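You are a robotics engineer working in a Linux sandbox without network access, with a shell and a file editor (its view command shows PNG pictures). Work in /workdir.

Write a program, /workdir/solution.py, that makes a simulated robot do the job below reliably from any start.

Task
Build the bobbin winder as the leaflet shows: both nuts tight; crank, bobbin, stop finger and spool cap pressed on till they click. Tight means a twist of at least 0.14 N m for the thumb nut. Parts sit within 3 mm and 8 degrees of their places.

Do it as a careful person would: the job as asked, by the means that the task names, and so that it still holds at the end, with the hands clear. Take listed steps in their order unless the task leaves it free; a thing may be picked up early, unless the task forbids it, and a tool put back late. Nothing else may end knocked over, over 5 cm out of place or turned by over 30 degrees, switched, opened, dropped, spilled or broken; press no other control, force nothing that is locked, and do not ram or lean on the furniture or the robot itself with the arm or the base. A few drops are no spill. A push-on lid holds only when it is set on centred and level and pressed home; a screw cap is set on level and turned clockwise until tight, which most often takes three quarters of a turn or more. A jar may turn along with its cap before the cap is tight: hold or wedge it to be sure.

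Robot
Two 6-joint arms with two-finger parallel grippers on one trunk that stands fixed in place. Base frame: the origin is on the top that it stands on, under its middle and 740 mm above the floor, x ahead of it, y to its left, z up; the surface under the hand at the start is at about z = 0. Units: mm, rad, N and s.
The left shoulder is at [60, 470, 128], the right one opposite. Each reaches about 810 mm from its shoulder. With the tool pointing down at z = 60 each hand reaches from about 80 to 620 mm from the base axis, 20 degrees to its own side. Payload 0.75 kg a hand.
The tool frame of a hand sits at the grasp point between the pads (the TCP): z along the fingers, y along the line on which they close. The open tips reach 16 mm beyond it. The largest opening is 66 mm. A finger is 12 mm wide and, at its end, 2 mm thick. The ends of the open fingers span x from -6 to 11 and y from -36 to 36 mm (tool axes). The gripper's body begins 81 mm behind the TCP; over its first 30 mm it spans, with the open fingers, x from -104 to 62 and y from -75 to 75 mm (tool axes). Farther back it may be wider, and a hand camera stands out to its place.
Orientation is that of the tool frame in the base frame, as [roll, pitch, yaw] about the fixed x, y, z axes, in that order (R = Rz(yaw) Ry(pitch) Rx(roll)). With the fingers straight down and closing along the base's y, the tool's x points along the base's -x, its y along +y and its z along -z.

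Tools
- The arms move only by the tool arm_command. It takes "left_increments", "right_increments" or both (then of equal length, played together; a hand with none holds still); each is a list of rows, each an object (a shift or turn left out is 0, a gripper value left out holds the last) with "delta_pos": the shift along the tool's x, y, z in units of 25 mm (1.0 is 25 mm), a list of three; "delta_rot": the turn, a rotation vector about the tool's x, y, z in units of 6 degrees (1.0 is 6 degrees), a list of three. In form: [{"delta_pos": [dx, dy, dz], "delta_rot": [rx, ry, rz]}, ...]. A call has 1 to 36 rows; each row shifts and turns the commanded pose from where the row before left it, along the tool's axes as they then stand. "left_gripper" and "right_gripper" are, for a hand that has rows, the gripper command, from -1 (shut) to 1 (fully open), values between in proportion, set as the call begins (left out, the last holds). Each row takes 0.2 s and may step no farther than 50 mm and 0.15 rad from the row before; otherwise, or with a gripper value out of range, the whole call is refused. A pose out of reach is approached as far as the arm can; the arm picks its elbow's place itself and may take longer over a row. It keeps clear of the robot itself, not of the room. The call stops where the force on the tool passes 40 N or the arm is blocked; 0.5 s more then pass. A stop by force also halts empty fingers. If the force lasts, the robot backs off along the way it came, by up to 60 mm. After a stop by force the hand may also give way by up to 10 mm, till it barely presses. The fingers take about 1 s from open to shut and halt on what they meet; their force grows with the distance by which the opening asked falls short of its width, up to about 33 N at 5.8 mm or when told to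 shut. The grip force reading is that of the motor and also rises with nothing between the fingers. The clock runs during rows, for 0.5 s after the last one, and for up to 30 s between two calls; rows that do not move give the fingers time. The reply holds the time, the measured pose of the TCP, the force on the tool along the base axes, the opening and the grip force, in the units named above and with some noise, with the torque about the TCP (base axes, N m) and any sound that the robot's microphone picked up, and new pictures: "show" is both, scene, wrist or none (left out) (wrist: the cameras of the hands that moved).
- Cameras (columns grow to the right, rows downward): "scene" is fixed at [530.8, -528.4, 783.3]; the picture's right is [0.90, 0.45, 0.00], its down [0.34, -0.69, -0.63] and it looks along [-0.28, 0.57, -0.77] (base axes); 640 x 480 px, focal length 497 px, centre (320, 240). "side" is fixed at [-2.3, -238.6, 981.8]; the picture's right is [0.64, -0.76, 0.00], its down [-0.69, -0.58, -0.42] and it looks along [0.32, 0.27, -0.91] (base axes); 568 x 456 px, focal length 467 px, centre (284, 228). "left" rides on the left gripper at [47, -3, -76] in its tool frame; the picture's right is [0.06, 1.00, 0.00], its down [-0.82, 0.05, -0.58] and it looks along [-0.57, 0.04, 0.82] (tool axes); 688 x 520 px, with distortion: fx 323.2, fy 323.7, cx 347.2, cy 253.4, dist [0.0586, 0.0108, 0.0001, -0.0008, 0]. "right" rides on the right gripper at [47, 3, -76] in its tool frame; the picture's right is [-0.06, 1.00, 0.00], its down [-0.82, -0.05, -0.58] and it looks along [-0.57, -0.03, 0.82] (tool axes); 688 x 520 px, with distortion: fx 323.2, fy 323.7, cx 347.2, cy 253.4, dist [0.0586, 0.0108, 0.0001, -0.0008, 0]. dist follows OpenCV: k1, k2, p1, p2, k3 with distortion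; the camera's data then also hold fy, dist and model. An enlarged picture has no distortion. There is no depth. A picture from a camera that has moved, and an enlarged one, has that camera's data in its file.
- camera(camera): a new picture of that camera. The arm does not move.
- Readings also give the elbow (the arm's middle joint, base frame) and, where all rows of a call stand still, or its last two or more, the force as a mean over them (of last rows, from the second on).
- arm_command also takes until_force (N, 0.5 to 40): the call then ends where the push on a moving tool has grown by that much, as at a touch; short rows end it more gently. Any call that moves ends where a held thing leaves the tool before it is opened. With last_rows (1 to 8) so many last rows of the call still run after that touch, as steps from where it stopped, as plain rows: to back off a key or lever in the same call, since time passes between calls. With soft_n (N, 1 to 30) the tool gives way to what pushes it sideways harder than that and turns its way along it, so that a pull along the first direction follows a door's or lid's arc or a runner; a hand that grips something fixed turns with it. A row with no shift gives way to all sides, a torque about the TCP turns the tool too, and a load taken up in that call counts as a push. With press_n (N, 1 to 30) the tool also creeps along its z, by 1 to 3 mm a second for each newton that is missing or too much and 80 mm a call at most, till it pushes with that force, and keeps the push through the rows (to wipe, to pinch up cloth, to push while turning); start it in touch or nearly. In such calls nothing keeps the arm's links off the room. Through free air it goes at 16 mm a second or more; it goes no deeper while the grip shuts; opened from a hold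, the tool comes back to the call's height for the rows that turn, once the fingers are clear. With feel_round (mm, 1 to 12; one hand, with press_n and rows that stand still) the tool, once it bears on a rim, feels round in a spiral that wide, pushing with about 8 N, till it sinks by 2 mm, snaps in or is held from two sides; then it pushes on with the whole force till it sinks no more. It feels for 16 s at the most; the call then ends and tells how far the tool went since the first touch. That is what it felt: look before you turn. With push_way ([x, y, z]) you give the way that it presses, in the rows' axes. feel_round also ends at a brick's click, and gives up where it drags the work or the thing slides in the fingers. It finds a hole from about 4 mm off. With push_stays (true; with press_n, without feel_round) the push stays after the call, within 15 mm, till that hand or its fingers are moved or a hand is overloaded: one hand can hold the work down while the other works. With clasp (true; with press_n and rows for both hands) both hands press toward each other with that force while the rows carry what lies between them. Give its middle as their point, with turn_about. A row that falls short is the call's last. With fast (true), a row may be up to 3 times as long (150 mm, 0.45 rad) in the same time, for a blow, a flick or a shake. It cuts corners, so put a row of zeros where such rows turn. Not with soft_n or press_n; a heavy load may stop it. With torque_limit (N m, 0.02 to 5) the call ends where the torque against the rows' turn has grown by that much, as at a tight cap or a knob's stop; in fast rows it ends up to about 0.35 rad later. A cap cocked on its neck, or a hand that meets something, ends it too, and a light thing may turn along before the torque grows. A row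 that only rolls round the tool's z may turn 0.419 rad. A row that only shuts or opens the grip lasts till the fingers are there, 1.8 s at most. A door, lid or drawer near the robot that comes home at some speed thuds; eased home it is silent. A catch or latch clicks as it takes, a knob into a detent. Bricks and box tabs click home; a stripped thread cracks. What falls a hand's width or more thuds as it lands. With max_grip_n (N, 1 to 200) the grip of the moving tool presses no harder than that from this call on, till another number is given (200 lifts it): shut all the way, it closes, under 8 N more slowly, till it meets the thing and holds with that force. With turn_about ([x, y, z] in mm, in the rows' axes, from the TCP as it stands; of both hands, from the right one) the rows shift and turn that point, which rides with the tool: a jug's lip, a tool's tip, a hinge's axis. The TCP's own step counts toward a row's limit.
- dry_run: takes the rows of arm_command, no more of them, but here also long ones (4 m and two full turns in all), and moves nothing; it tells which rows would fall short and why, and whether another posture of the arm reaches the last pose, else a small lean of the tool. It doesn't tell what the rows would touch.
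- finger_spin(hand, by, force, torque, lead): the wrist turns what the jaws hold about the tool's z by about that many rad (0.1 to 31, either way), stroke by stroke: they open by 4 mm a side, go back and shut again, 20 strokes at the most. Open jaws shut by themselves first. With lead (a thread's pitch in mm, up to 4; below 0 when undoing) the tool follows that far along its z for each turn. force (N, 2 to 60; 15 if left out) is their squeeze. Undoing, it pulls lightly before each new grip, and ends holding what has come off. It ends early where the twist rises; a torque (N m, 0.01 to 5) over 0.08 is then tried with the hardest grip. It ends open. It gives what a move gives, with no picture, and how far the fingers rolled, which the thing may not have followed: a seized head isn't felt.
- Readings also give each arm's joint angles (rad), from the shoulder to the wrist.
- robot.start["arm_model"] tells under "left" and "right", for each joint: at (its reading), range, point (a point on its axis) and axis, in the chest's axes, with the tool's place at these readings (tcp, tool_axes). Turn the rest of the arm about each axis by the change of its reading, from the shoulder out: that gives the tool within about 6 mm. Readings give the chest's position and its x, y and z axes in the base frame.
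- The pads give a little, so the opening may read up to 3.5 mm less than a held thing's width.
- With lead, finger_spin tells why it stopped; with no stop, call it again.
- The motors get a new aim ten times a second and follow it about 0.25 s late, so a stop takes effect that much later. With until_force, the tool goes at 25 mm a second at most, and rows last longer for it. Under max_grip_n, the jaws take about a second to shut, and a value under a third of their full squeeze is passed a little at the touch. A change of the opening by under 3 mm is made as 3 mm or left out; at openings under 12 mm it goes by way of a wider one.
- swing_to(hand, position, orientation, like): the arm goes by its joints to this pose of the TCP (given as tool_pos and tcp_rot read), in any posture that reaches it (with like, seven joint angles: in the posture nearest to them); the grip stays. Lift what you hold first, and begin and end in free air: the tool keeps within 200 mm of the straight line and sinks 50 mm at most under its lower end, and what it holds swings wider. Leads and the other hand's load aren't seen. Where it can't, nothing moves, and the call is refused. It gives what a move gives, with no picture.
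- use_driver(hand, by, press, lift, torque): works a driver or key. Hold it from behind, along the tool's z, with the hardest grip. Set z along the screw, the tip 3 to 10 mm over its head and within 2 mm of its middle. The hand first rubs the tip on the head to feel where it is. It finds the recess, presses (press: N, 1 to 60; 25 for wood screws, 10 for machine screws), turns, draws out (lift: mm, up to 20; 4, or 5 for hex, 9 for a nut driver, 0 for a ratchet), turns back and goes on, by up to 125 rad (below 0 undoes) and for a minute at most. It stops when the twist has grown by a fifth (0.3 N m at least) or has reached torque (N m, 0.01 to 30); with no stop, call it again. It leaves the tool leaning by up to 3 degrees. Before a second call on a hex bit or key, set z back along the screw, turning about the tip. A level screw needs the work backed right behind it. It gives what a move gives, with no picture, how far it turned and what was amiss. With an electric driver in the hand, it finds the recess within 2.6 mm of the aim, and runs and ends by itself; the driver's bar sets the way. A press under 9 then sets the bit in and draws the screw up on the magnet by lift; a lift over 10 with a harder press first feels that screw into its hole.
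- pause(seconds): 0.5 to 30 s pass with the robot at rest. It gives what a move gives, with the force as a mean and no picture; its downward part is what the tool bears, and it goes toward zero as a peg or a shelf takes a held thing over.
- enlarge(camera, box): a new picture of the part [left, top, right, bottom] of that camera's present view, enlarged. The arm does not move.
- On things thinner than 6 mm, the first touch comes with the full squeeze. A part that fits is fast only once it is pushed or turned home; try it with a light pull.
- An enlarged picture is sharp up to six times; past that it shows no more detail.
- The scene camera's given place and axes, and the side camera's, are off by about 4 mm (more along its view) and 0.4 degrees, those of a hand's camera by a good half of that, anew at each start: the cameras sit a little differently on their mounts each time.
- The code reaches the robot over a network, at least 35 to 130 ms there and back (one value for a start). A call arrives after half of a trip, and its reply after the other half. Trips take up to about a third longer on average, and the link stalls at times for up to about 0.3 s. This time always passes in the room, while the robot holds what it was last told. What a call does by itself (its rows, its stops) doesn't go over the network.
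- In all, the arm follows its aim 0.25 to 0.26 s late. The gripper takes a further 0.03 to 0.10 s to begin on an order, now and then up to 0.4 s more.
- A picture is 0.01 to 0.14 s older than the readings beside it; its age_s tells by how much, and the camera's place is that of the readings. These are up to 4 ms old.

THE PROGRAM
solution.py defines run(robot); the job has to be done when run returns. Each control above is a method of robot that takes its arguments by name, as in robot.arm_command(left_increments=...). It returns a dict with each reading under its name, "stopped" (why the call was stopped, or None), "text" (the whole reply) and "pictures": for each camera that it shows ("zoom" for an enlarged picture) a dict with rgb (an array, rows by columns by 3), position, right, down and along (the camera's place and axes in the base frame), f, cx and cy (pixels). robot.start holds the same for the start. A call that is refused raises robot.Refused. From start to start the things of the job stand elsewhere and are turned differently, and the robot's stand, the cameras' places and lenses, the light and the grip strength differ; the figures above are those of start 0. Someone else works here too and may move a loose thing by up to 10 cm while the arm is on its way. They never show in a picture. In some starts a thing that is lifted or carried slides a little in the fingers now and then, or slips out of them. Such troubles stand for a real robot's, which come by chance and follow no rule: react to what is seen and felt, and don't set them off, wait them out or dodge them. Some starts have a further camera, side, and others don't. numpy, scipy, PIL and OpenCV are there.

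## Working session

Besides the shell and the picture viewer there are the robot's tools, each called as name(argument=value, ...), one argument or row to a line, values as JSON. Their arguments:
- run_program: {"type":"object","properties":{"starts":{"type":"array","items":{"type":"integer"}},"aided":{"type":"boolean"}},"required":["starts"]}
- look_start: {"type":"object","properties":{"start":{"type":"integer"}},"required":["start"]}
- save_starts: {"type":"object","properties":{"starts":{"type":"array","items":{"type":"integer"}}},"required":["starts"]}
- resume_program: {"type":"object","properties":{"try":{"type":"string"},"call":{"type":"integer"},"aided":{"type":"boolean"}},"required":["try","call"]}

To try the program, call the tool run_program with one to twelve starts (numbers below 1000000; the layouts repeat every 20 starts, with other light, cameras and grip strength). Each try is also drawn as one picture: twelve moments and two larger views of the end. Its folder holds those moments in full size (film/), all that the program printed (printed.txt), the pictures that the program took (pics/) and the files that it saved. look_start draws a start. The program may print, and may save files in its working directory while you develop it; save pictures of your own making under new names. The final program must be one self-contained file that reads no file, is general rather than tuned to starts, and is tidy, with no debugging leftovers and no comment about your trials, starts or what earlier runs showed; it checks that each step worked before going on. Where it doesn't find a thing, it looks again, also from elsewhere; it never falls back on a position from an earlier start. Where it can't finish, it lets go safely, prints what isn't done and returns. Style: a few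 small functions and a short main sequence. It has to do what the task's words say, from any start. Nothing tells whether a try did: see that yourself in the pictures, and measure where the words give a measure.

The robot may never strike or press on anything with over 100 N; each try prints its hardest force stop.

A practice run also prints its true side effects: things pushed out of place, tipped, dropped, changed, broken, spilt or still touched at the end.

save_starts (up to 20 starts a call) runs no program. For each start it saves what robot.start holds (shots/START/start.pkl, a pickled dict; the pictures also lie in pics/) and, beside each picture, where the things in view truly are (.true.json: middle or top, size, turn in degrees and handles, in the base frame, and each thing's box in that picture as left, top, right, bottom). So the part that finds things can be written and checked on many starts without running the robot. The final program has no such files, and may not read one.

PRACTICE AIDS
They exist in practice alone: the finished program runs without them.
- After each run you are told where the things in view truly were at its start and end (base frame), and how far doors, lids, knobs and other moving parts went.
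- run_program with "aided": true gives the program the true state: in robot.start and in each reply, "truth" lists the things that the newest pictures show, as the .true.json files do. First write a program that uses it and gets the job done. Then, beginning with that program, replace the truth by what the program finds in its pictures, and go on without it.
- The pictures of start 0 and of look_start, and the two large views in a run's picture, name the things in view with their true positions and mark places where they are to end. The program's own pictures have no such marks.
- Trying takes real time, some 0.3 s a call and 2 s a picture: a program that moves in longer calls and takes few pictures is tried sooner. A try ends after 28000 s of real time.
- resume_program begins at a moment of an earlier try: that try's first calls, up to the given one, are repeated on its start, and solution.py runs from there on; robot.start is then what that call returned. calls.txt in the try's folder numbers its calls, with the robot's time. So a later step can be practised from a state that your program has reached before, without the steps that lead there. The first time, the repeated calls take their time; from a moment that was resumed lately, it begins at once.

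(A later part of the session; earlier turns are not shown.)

View /tmp/m.png

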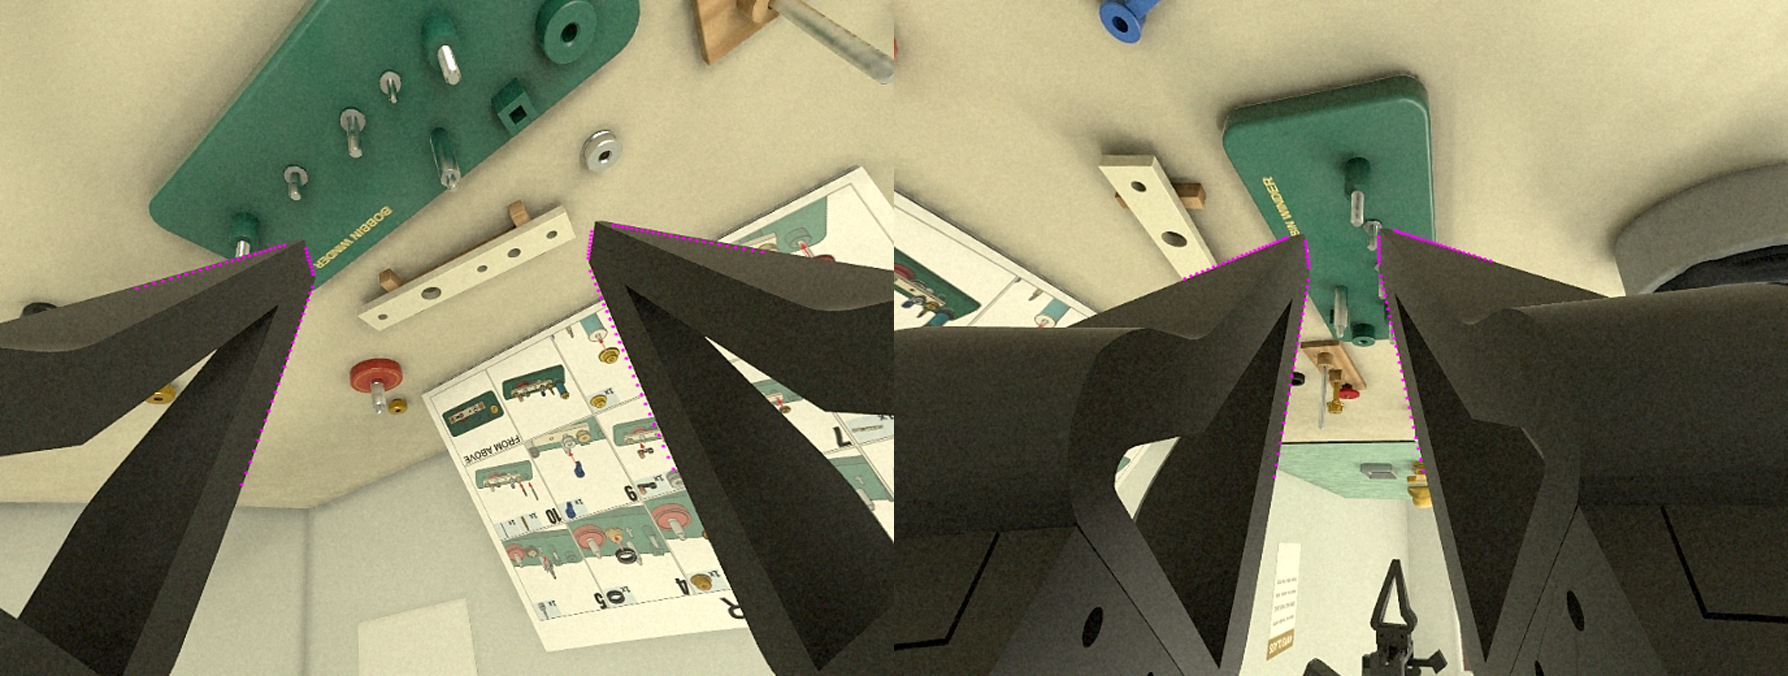

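```bash
cd /workdir && ls -la . src dev runs | head -100 && cat src/*.py
```

```text
.:
total 40
drwxr-xr-x  8 agent agent 4096 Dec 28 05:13 .
drwxr-xr-x 22 root  root  4096 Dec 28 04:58 ..
drwxr-xr-x  3 agent agent 4096 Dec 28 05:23 dev
drwxr-xr-x  2 agent agent 4096 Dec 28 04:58 pics
drwxr-xr-x 13 agent agent 4096 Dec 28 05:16 runs
drwxr-xr-x 22 agent agent 4096 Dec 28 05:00 shots
-rw-r--r--  1 agent agent 2498 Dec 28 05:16 solution.py
drwxr-xr-x  2 agent agent 4096 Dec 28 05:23 src
drwxr-xr-x  3 agent agent 4096 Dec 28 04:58 start0

dev:
total 60
drwxr-xr-x 3 agent agent 4096 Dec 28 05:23 .
drwxr-xr-x 8 agent agent 4096 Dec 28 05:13 ..
drwxr-xr-x 2 agent agent 4096 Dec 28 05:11 __pycache__
-rw-r--r-- 1 agent agent 1325 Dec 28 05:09 an1.py
-rw-r--r-- 1 agent agent 1398 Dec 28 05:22 an2.py
-rw-r--r-- 1 agent agent 2255 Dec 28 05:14 basefit.py
-rw-r--r-- 1 agent agent 8003 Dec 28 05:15 eng.py
-rw-r--r-- 1 agent agent 2301 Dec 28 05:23 fingfit.py
-rw-r--r-- 1 agent agent 1329 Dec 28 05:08 kin.py
-rw-r--r-- 1 agent agent  852 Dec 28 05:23 lib.py
-rw-r--r-- 1 agent agent 2818 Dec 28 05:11 mini.py
-rw-r--r-- 1 agent agent  778 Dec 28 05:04 mont.py
-rw-r--r-- 1 agent agent 1231 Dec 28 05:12 ortho.py
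-rw-r--r-- 1 agent agent  898 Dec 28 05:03 stitch.py

runs:
total 52
drwxr-xr-x 13 agent agent 4096 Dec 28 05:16 .
drwxr-xr-x  8 agent agent 4096 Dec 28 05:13 ..
drwxr-xr-x  4 agent agent 4096 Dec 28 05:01 002_start0
drwxr-xr-x  4 agent agent 4096 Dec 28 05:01 003_start0
drwxr-xr-x  4 agent agent 4096 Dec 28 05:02 004_start0
drwxr-xr-x  4 agent agent 4096 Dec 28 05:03 005_start0
drwxr-xr-x  4 agent agent 4096 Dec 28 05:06 006_start0
drwxr-xr-x  4 agent agent 4096 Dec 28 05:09 007_start0
drwxr-xr-x  4 agent agent 4096 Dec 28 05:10 008_start0
drwxr-xr-x  4 agent agent 4096 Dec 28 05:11 009_start0
drwxr-xr-x  4 agent agent 4096 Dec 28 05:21 010_start0
drwxr-xr-x  4 agent agent 4096 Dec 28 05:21 010_start10
drwxr-xr-x  4 agent agent 4096 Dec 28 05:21 010_start5

src:
total 32
drwxr-xr-x 2 agent agent 4096 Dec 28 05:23 .
drwxr-xr-x 8 agent agent 4096 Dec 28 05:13 ..
-rw-r--r-- 1 agent agent  287 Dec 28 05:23 00_head.py
-rw-r--r-- 1 agent agent 1343 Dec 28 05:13 10_geom.py
-rw-r--r-- 1 agent agent 4844 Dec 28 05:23 20_shapes.py
-rw-r--r-- 1 agent agent 5922 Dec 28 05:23 30_view.py
"""Builds the bobbin winder in the order of its leaflet."""
from collections import namedtuple

import cv2
import numpy as np
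from numpy.linalg import norm
from scipy.ndimage import gaussian_filter1d
from scipy.optimize import least_squares
from scipy.spatial.transform import Rotation

# ------------------------------------------------------------------ poses (4 x 4, mm)

UP = np.array([0.0, 0.0, 1.0])


def pose(at=(0, 0, 0), turn=(0, 0, 0)):
    """Pose from a position and a rotation vector or matrix."""
    T = np.eye(4)
    turn = np.asarray(turn, float)
    T[:3, :3] = turn if turn.ndim == 2 else cv2.Rodrigues(turn)[0]
    T[:3, 3] = at
    return T


def upright(x, y, z=0.0, yaw=0.0):
    return pose((x, y, z), (0, 0, yaw))


def inv(T):
    return pose(-T[:3, :3].T @ T[:3, 3], T[:3, :3].T)


def apply(T, points):
    return np.asarray(points, float) @ T[:3, :3].T + T[:3, 3]


def rotvec(R):
    return Rotation.from_matrix(R[:3, :3]).as_rotvec()


def nudged(T, step, pivot=None):
    """T shifted by step[:3] and turned by step[3:] about a pivot, in the outer frame."""
    pivot = T[:3, 3] if pivot is None else np.asarray(pivot, float)
    return pose(pivot + step[:3], step[3:]) @ pose(-pivot) @ T


def gap(A, B):
    """The step that nudges pose B onto pose A."""
    return np.r_[A[:3, 3] - B[:3, 3], rotvec(A[:3, :3] @ B[:3, :3].T)]


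def yaw_of(T):
    return np.arctan2(T[1, 0], T[0, 0])


def tilt_of(T):
    return np.arccos(np.clip(T[2, 2], -1, 1))


def wrap(angle):
    return (angle + np.pi) % (2 * np.pi) - np.pi


def unit(v):
    return v / np.maximum(norm(v, axis=-1, keepdims=True), 1e-9)
# ------------------------------------------------------------------ shapes

# A solid is a profile of (radius, height) swept round an upright axis, or round a rectangle
# of half sides hx, hy. A shape is a list of solids.
Solid = namedtuple("Solid", "profile x y hx hy", defaults=(0, 0, 0, 0))
CORNERS = [(1, 1), (-1, 1), (-1, -1), (1, -1)]


def block(x, y, hx, hy, foot, top):
    return Solid([(0, foot), (0, top)], x, y, hx, hy)


def ring(solid, radius, spacing):
    """Points round a solid at a radius of its profile, and their outward normals."""
    points, normals = [], []
    for k, corner in enumerate(CORNERS):
        a, b = (np.multiply(c, (solid.hx, solid.hy)) for c in (corner, CORNERS[(k + 1) % 4]))
        bend, run = int(np.ceil(radius * np.pi / 2 / spacing)), int(norm(b - a) / spacing)
        angles = np.r_[k + (np.arange(bend) + 0.5) / max(bend, 1), np.full(run, k + 1)] * np.pi / 2
        along = np.r_[np.zeros(bend), (np.arange(run) + 0.5) / max(run, 1)]
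        normals.append(np.c_[np.cos(angles), np.sin(angles)])
        points.append(a + np.outer(along, b - a) + radius * normals[-1])
    return np.vstack(points) + (solid.x, solid.y), np.vstack(normals)


def rims(solid, eye, spacing, outline_only):
    """The level edges of a solid that face the eye, as rows of point and tangent."""
    profile = np.array(solid.profile, float)
    faces = unit(np.diff(profile, axis=0)[:, ::-1] * (1, -1))
    faces = np.vstack([(0, -1), faces, (0, 1) if faces[-1, 0] else (-1, 0)])
    for (radius, z), below, above in zip(profile, faces, faces[1:]):
        xy, out = ring(solid, radius, spacing)
        points = np.c_[xy, np.full(len(xy), z)]
        sight = np.c_[((eye[:2] - xy) * out).sum(1), eye[2] - points[:, 2]]
        a, b = sight @ below > 0, sight @ above > 0
        convex = below[0] * above[1] > below[1] * above[0]
        seen = a ^ b if outline_only else a | b if convex else a & b
        yield np.c_[points, -out[:, 1], out[:, 0], np.zeros(len(xy))][seen]


def flanks(solid, eye, spacing):
    """The rising edges of a solid as the eye sees them, as rows of point and tangent."""
    centre = np.array([solid.x, solid.y], float)
    to_eye = eye[:2] - centre
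    for (r0, z0), (r1, z1) in zip(solid.profile, solid.profile[1:]):
        if z1 - z0 < 2:
            continue
        lines = []
        if solid.hx == 0:
            grazing = (r0 + (eye[2] - z0) * (r1 - r0) / (z1 - z0)) / max(norm(to_eye), 1e-6)
            if abs(grazing) < 1:
                angles = np.arctan2(to_eye[1], to_eye[0]) + np.arccos(grazing) * np.array([1, -1])
                lines = [(r0 * out, r1 * out) for out in np.c_[np.cos(angles), np.sin(angles)]]
        elif r0 == 0:
            half = np.array([solid.hx, solid.hy])
            lines = [(half * c, half * c) for c in CORNERS if (to_eye * c > half).any()]
        for foot, top in lines:
            yield segment(np.r_[centre + foot, z0], np.r_[centre + top, z1], spacing)


def segment(a, b, spacing):
    count = max(int(norm(b - a) / spacing), 1)
    points = a + np.outer((np.arange(count) + 0.5) / count, b - a)
    return np.c_[points, np.tile(unit(b - a), (count, 1))]


def covered(shape, eye, points):
    """Which points the shape hides from the eye, all in the shape's frame."""
    sight = unit(eye - points) + 1e-9
    hidden = np.zeros(len(points), bool)
    for solid in shape:
        start = points - (solid.x, solid.y, 0)
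        for (r0, z0), (r1, z1) in zip(solid.profile, solid.profile[1:]):
            if z1 - z0 < 1:
                continue
            r = min(r0, r1) - 0.15
            spans = [(np.array([[z0 + 0.1], [z1 - 0.1]]) - start[:, 2]) / sight[:, 2]]
            if solid.hx:
                spans += [(np.array([[-h - r], [h + r]]) - start[:, i]) / sight[:, i]
                          for i, h in enumerate((solid.hx, solid.hy))]
            else:
                a, b = (sight[:, :2] ** 2).sum(1), (start[:, :2] * sight[:, :2]).sum(1)
                root = np.sqrt(np.maximum(b * b - a * ((start[:, :2] ** 2).sum(1) - r * r), 0))
                spans.append(np.array([-b - root, -b + root]) / a)
            spans = np.sort(spans, axis=1)
            hidden |= spans[:, 1].min(0) > np.maximum(spans[:, 0].max(0), 0.2)
    return hidden


def contour(shape, eye, spacing):
    """The visible edges of a shape. A broad slab gives its outline alone and hides nothing."""
    slabs = [solid for solid in shape if solid.hx > 30 and solid.hy > 30]
    rows = []
    for solid in shape:
        rows += rims(solid, eye, spacing * (1 + (solid in slabs)), solid in slabs)
        rows += flanks(solid, eye, spacing)
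    rows = np.vstack(rows)
    return rows[~covered([s for s in shape if s not in slabs], eye, rows[:, :3])]


def moved(T, rows):
    return np.c_[apply(T, rows[:, :3]), rows[:, 3:] @ T[:3, :3].T]

# ------------------------------------------------------------------ pictures


class View:
    """A picture with its camera. Its pose T may be replaced by a better estimate."""

    def __init__(self, picture):
        rgb = picture["rgb"].astype(np.float32)
        self.rgb = rgb * np.float32(150 / max(np.percentile(rgb[::4, ::4], 90), 1))
        axes = np.stack([picture[k] for k in ("right", "down", "along")], 1)
        self.T = pose(picture["position"], Rotation.from_matrix(axes).as_matrix())
        self.f = np.array([picture["f"], picture.get("fy", picture["f"])])
        self.centre = np.array([picture["cx"], picture["cy"]]) - 0.5
        self.dist = np.array(picture.get("dist", np.zeros(5)), float)
        self.size = np.array(rgb.shape[1::-1])
        self.blind = np.zeros(rgb.shape[:2], bool)

    @property
    def eye(self):
        return self.T[:3, 3]

    def pixels(self, points):
        local = apply(inv(self.T), points)
        u = np.clip(local[..., :2] / np.maximum(local[..., 2:], 1e-3), -3, 3)
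        r2 = (u * u).sum(-1, keepdims=True)
        k1, k2, p1, p2 = self.dist[:4]
        skew = r2 * (p2, p1) + 2 * u * (u @ (p2, p1))[..., None]
        return self.centre + self.f * (u * (1 + k1 * r2 + k2 * r2 * r2) + skew)

    def rays(self, pixels):
        u = (np.asarray(pixels, float).reshape(-1, 1, 2) - self.centre) / self.f
        u = cv2.undistortPoints(u, np.eye(3), self.dist).reshape(-1, 2)
        return np.c_[u, np.ones(len(u))] @ self.T[:3, :3].T

    def on_level(self, pixels, z):
        rays = self.rays(pixels)
        return self.eye + rays * (z - self.eye[2]) / np.minimum(rays[:, 2:], -1e-3)

    def sees(self, points, margin=3):
        pixels = self.pixels(points)
        inside = ((pixels > margin) & (pixels < self.size - 1 - margin)).all(-1)
        col, row = np.moveaxis(np.clip(pixels, 0, self.size - 1).round().astype(int), -1, 0)
        return inside & ~self.blind[row, col]

    def sample(self, image, pixels):
        pixels = np.asarray(pixels, np.float32)
        return cv2.remap(image, pixels[..., 0], pixels[..., 1], cv2.INTER_LINEAR,
                         borderMode=cv2.BORDER_REPLICATE)

    def edges(self, shape, T, spacing, others=()):
        """The edges of a shape at pose T that this picture shows, past the other shapes."""
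        rows = moved(T, contour(shape, apply(inv(T), self.eye), spacing))
        rows = rows[self.sees(rows[:, :3])]
        for other, at in others:
            rows = rows[~covered(other, apply(inv(at), self.eye), apply(inv(at), rows[:, :3]))]
        return rows

    def across(self, rows):
        """The pixels of edge points, and the edge's normal at each."""
        pixels = self.pixels(rows[:, :3])
        along = unit(self.pixels(rows[:, :3] + 0.1 * rows[:, 3:]) - pixels)
        return pixels, along[:, ::-1] * (1, -1)

    def steps(self, pixels, normals, reach, blur):
        """Colour steps along each normal: their distances in pixels and their weights."""
        offsets = np.arange(-reach - 3 * blur, reach + 3 * blur, 0.5 * blur)
        lines = pixels[:, None] + offsets[:, None] * normals[:, None]
        aside = blur * normals[:, None, ::-1] * (1, -1)
        colours = sum(self.sample(self.rgb, lines + k * aside) for k in (-1, 0, 1)) / 3
        slope = 2 * norm(gaussian_filter1d(colours, 1.6, axis=1, order=1), axis=2)
        a, b, c = slope[:, :-2], slope[:, 1:-1], slope[:, 2:]
        peak = (b > a) & (b >= c) & (b > 2)
        exact = offsets[1:-1] + peak * 0.25 * blur * (a - c) / np.minimum(a - 2 * b + c, -1e-6)
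        return exact, peak * b * b / (b * b + 36) * np.sqrt(b / (slope.max(1)[:, None] + 1e-6))


Fit = namedtuple("Fit", "T share count spread")


def leeway(shift, turn=0.0):
    """The steps that a fit may take, in mm and degrees along and about the axes."""
    return np.diag(np.r_[np.broadcast_to(shift, 3), np.radians(np.broadcast_to(turn, 3))])


def fit_edges(views, edges, T, free, scales=(2, 1, 0.5, 0.25), pivot=None):
    """Moves pose T till edges(view, T) lie on colour steps. The columns of free are the likely
    steps about the pivot, and scales the search widths in mm. Gives the pose, the share and
    count of edge points that found a step, and the covariance of the step."""
    pivot = T[:3, 3] if pivot is None else pivot
    start, total, found = T, np.zeros(free.shape[1]), np.zeros(0)
    weight = np.eye(len(total))
    for scale in scales:
        terms = []
        for view in views:
            rows = edges(view, T)
            if len(rows) < 4:
                continue
            pixels, normals = view.across(rows)
            pull = np.stack([((view.pixels(rows[:, :3] + 0.01 * e) - pixels) * normals).sum(1)
                             for e in np.eye(3)], 1) / 0.01
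            slope = np.c_[pull, np.cross(rows[:, :3] - pivot, pull)] @ free
            width = max(scale * np.median(norm(pull, axis=1)), 0.7)
            offsets, strength = view.steps(pixels, normals, 3 * width, max(1, width / 4))
            terms.append((slope / width, offsets / width, strength))
        if not terms:
            break
        step = np.zeros(len(total))
        for _ in range(8):
            weight, drive, found = np.eye(len(total)), -total, []
            for slope, offsets, strength in terms:
                match = strength * np.exp(-0.5 * (offsets - (slope @ step)[:, None]) ** 2)
                match /= match.sum(1, keepdims=True) + 0.1
                found.append(match.sum(1))
                weight = weight + slope.T @ (slope * found[-1][:, None])
                drive = drive + slope.T @ (match * offsets).sum(1)
            step = np.linalg.solve(weight, drive)
        total, found = total + step, np.concatenate(found)
        T = nudged(start, free @ total, pivot)
    share = found.mean() if len(found) else 0.0
    return Fit(T, share, found.sum(), free @ np.linalg.solve(weight, free.T))
```

```bash
cd /workdir && cat dev/mini.py dev/kin.py dev/lib.py dev/mont.py dev/ortho.py && cat solution.py
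```

```text
import numpy as np, cv2, pickle, time, sys, os
from scipy.spatial.transform import Rotation as Ro
np.set_printoptions(precision=2, suppress=True, linewidth=200)
def Rof(rpy): return Ro.from_euler('xyz', rpy).as_matrix()
def down(yaw=0., pitch=0., roll=0.):
    return Ro.from_euler('z', yaw, degrees=True).as_matrix() @ np.diag([-1.,1,-1]) @ Ro.from_euler('yx', [pitch,roll], degrees=True).as_matrix()
LOG=[]
class Arm:
    def __init__(s, robot, side):
        s.robot, s.side = robot, side
        s.r = robot.start
        s.p, s.R = s.pos(), s.rot()
    def pos(s): return np.array(s.r[s.side+'_tool_pos'], float)
    def rot(s): return Rof(s.r[s.side+'_tcp_rot'])
    def rows(s, p, R, step=30., turn=0.12, n=None):
        rv = Ro.from_matrix(s.R.T @ R).as_rotvec()
        if n is None: n = int(max(1, np.ceil(np.linalg.norm(p - s.p)/step), np.ceil(np.linalg.norm(rv)/turn)))
        out=[]; Rk=s.R
        for k in range(n):
            out.append({'delta_pos': list(map(float,Rk.T @ (p - s.p)/n/25)), 'delta_rot': list(map(float,rv/n/np.radians(6)))})
            Rk = Rk @ Ro.from_rotvec(rv/n).as_matrix()
        return out
    def go(s, p=None, R=None, grip=None, step=30., n=None, wait=0, **kw):
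        p = s.p if p is None else np.array(p,float); R = s.R if R is None else R
        rows = s.rows(p,R,step,n=n)+[{}]*wait
        if grip is not None: kw[s.side+'_gripper']=grip
        s.r = s.robot.arm_command(**{s.side+'_increments': rows}, **kw)
        s.p, s.R = p, R
        LOG.append((s.side,'go',p,R,{k:v for k,v in s.r.items() if k!='pictures'}))
        return s.r
    def tell(s, tag=''):
        r=s.r; d=s.side
        print(tag, 't',r['clock'],'cmd',s.p,'err',s.pos()-s.p,'rerr',np.degrees(Ro.from_matrix(s.rot()@s.R.T).as_rotvec()),'F',r[d+'_ft_force'],'w',r[d+'_width'],r[d+'_grasp_force'],r['stopped'] or '')
def proj(pic,P):
    d=np.array(P)-pic['position']
    z=d@pic['along']
    return np.array([pic['cx']+pic['f']*(d@pic['right'])/z, pic['cy']+pic['f']*(d@pic['down'])/z])
def zoom(robot,cam,c,w):
    x=min(max(c[0]-w/2,0),688-w); y=min(max(c[1]-w*3/8,0),520-w*.75)
    return robot.enlarge(camera=cam,box=[int(x),int(y),int(x+w),int(y+w*.75)])
CAM={'left':np.array([47,-3,-76.]),'right':np.array([47,3,-76.])}
def camgo(A,P,dist,yaw,pitch,v=-110,**kw):
    """place so that P is at row 253+v, distance dist"""
    R=down(yaw,pitch)
    along=np.array([-0.57,0,0.82]); dn=np.array([-0.82,0,-0.58])
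    d=along+dn*v/323.; d/=np.linalg.norm(d)
    p=np.array(P)-R@(CAM[A.side]+d*dist)
    return p,R
def findzoom(robot,A,P,w):
    pic=A.r['pictures'][A.side]
    return zoom(robot,A.side,proj(pic,P),w)
def swing(A,p,R):
    A.r=A.robot.swing_to(hand=A.side,position=list(map(float,p)),orientation=list(map(float,Ro.from_matrix(R).as_euler('xyz')))); A.p,A.R=np.array(p,float),R
import numpy as np
from scipy.spatial.transform import Rotation as Ro
def rot(axis,a):
    K=np.array([[0,-axis[2],axis[1]],[axis[2],0,-axis[0]],[-axis[1],axis[0],0]])
    return np.eye(3)+np.sin(a)*K+(1-np.cos(a))*K@K
J=[0,1,3,4,5,6]
class Kin:
    def __init__(s,start,side):
        m=start['arm_model'][side]; c=np.array(start['chest position'])
        s.at=np.array(m['at'])[J]; s.pt=np.array(m['point'])[J]+c; s.ax=np.array(m['axis'])[J]; s.ax/=np.linalg.norm(s.ax,axis=1)[:,None]
        s.tcp=np.array(m['tcp'])+c; s.R=Ro.from_matrix(np.array(m['tool_axes']).T).as_matrix(); s.lim=np.array(m['range'])[J]
    def fk(s,q,full=False):
        R=np.eye(3); t=np.zeros(3); P=[];A=[]
        for i in range(6):
            P.append(R@s.pt[i]+t); A.append(R@s.ax[i])
            Ri=rot(s.ax[i],q[i]-s.at[i]); t=t+R@(s.pt[i]-Ri@s.pt[i]); R=R@Ri
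        p=R@s.tcp+t
        if full: return p,R@s.R,np.array(P),np.array(A)
        return p,R@s.R
    def ik(s,p,R,q):
        q=np.array(q,float)
        for _ in range(30):
            p0,R0,P,A=s.fk(q,True)
            e=np.r_[p-p0,200*Ro.from_matrix(R@R0.T).as_rotvec()]
            if np.abs(e).max()<1e-3: break
            Jm=np.vstack([np.cross(A,p0-P).T,200*A.T])
            d=np.linalg.solve(Jm.T@Jm+4*np.eye(6),Jm.T@e); q+=d*min(1,0.4/np.abs(d).max())
        return q
import glob as _g, sys as _s, pickle, os, time
for _f in sorted(_g.glob('/workdir/src/*.py')): exec(compile(open(_f).read(),_f,'exec'))
np.set_printoptions(precision=2, suppress=True, linewidth=200)
DEG=np.array([1,1,1,57.3,57.3,57.3])
def overlay(view,rowsets,scale=1,box=None,gamma=.8):
    im=(255*np.clip(view.rgb/190,0,1)**gamma).astype(np.uint8)[...,::-1].copy()
    im[view.blind,0]=np.minimum(im[view.blind,0].astype(int)+50,255)
    o=np.zeros(2)
    if box is not None: im=im[max(box[1],0):box[3],max(box[0],0):box[2]]; o=np.maximum(box[:2],0)
    im=cv2.resize(im,None,fx=scale,fy=scale,interpolation=cv2.INTER_CUBIC)
    for rows,col in zip(rowsets,[(255,0,255),(0,255,255),(255,255,0),(0,0,255)]*9):
        for p in view.pixels(rows[:,:3]): cv2.circle(im,tuple((((p-o+.5)*scale-.5)*16).astype(int)),11,col,-1,cv2.LINE_AA,4)
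    return im
import cv2, numpy as np, sys, os
def mont(fs,out,cols=2,scale=1.,gain=True,label=True):
    ims=[]
    for f in fs:
        im=cv2.imread(f) if isinstance(f,str) else f
        im=im.astype(np.float32)
        if gain: im*=220/np.percentile(im,98)
        im=np.clip(im,0,255).astype(np.uint8)
        im=cv2.resize(im,(int(688*scale),int(520*scale)),interpolation=cv2.INTER_AREA if scale<1 else cv2.INTER_CUBIC)
        if label and isinstance(f,str): cv2.putText(im,os.path.basename(f)[:-4],(4,16),0,0.5,(255,0,255),1)
        ims.append(im)
    while len(ims)%cols: ims.append(ims[0]*0)
    cv2.imwrite(out,np.vstack([np.hstack(ims[i:i+cols]) for i in range(0,len(ims),cols)]))
if __name__=='__main__':
    mont(sys.argv[3:],'/tmp/m.png',int(sys.argv[1]),float(sys.argv[2]))
import numpy as np, cv2, json, sys
def load(f):
    j=json.load(open(f[:-3]+'json')); j={k:(np.array(v) if isinstance(v,list) else v) for k,v in j.items()}
    j['rgb']=cv2.imread(f)[...,::-1].copy(); return j
def ortho(pic,z,x0,x1,y0,y1,s=4):
    X,Y=np.meshgrid(np.arange(x1,x0,-1/s),np.arange(y1,y0,-1/s),indexing='ij')
    P=np.stack([X,Y,X*0+z],-1)-pic['position']
    u=P@pic['right']/(P@pic['along']); v=P@pic['down']/(P@pic['along'])
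    k=pic.get('dist',np.zeros(5)); r2=u*u+v*v; d=1+k[0]*r2+k[1]*r2*r2
    im=cv2.remap(pic['rgb'],(pic['cx']+pic['f']*u*d).astype(np.float32),(pic['cy']+pic['f']*v*d).astype(np.float32),cv2.INTER_CUBIC)
    im=np.clip(im*(220/np.percentile(im,98)),0,255).astype(np.uint8)[...,::-1].copy()
    for y in range(int(y0)//20*20,int(y1),20):
        cv2.line(im,(int((y1-y)*s),0),(int((y1-y)*s),12),(255,0,255)); cv2.putText(im,str(y),(int((y1-y)*s)-10,25),0,.4,(255,0,255))
    for x in range(int(x0)//20*20,int(x1),20):
        cv2.line(im,(0,int((x1-x)*s)),(12,int((x1-x)*s)),(255,0,255)); cv2.putText(im,str(x),(14,int((x1-x)*s)+4),0,.4,(255,0,255))
    return im
if __name__=='__main__':
    cv2.imwrite('/tmp/m.png',np.vstack([ortho(load(f),14,150,300,-170,130,5) for f in sys.argv[1:]]))
import sys; sys.path.insert(0,'/workdir/dev')
from mini import *
from kin import *
def run(robot):
    rng=np.random.default_rng(int(robot.start['left_tool_pos'][0]*10))
    A={s:Arm(robot,s) for s in('left','right')}
    out=[]; steps=[]
    def park(a): swing(a,[250,380 if a.side=='left' else -380,230],down())
    for a in A.values(): park(a)
    B=np.array([235,-20,16.])
    for side,a in A.items():
        K=Kin(robot.start,side); sg=1 if side=='left' else -1; S=np.array([60,470*sg])
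        n=0; q=np.array(a.r[side+'_joint angles'])[J]
        while n<32:
            if n%2:
                p=np.array([rng.uniform(150,380),sg*rng.uniform(-60,330),rng.uniform(130,220)])
                d=B-p; yaw=np.degrees(np.arctan2(d[1],d[0]))+rng.uniform(-15,15); 
                el=np.degrees(np.arctan2(np.hypot(*d[:2])+47,p[2]+76-16))
                pitch=np.clip(15-el,-30,20); R=down(yaw,pitch)
                if abs(yaw)>125: continue
            else:
                yaw=rng.uniform(-100,100); p,R=camgo(a,B,rng.uniform(200,300),yaw,rng.uniform(-20,25),v=-130)
                R=R@Ro.from_euler('x',rng.uniform(-10,10),degrees=True).as_matrix()
                if p[2]<125 or p[0]<140: continue
            q2=K.ik(p,R,q); p2,R2=K.fk(q2)
            if np.linalg.norm(p2-p)>.1 or (q2<K.lim[:,0]+.15).any() or (q2>K.lim[:,1]-.15).any() or q2[2]<.45 or q2[1]<-.6 or q2[4]<.4 or abs(q2[3])>1.2 or abs(q2[5]-q[5])>3: continue
            # joint-space path
            m=int(max(np.abs(q2-q).max()/.1,np.linalg.norm(p-a.p)/30))+1
            if m>32: continue
            rows=[]; 
            for k in range(1,m+1):
                pk,Rk=K.fk(q+(q2-q)*k/m); rows+=a.rows(pk,Rk,n=1); a.p,a.R=pk,Rk
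            try: a.r=robot.arm_command(**{side+'_increments':rows+[{}]*2,side+'_gripper':[1,1,1,0.3,1,-0.5,1,-1][n%8]},show='wrist')
            except robot.Refused as e:
                print('refused',e); swing(a,p,R); q=q2; continue
            if a.r['stopped']: print(a.r['stopped']); swing(a,p,R)
            out.append(dict(side=side,q0=q,qc=q2,r=a.r)); q=q2; n+=1
        swing(a,[220,sg*20,130],down()); q=K.ik(a.p,a.R,np.array(a.r[side+'_joint angles'])[J])
        if side=='right':
          for j,st in enumerate([1.5,5,3,1.5,2,2]):
            for d in [1]*7+[-1]*14+[1]*7:
                q=q+np.eye(6)[j]*d*st/1000; a.go(*K.fk(q)); steps.append(dict(side=side,j=j,qc=q,r=a.r))
        park(a)
    pickle.dump(dict(start=robot.start,out=out,steps=steps),open('cal.pkl','wb'))
```

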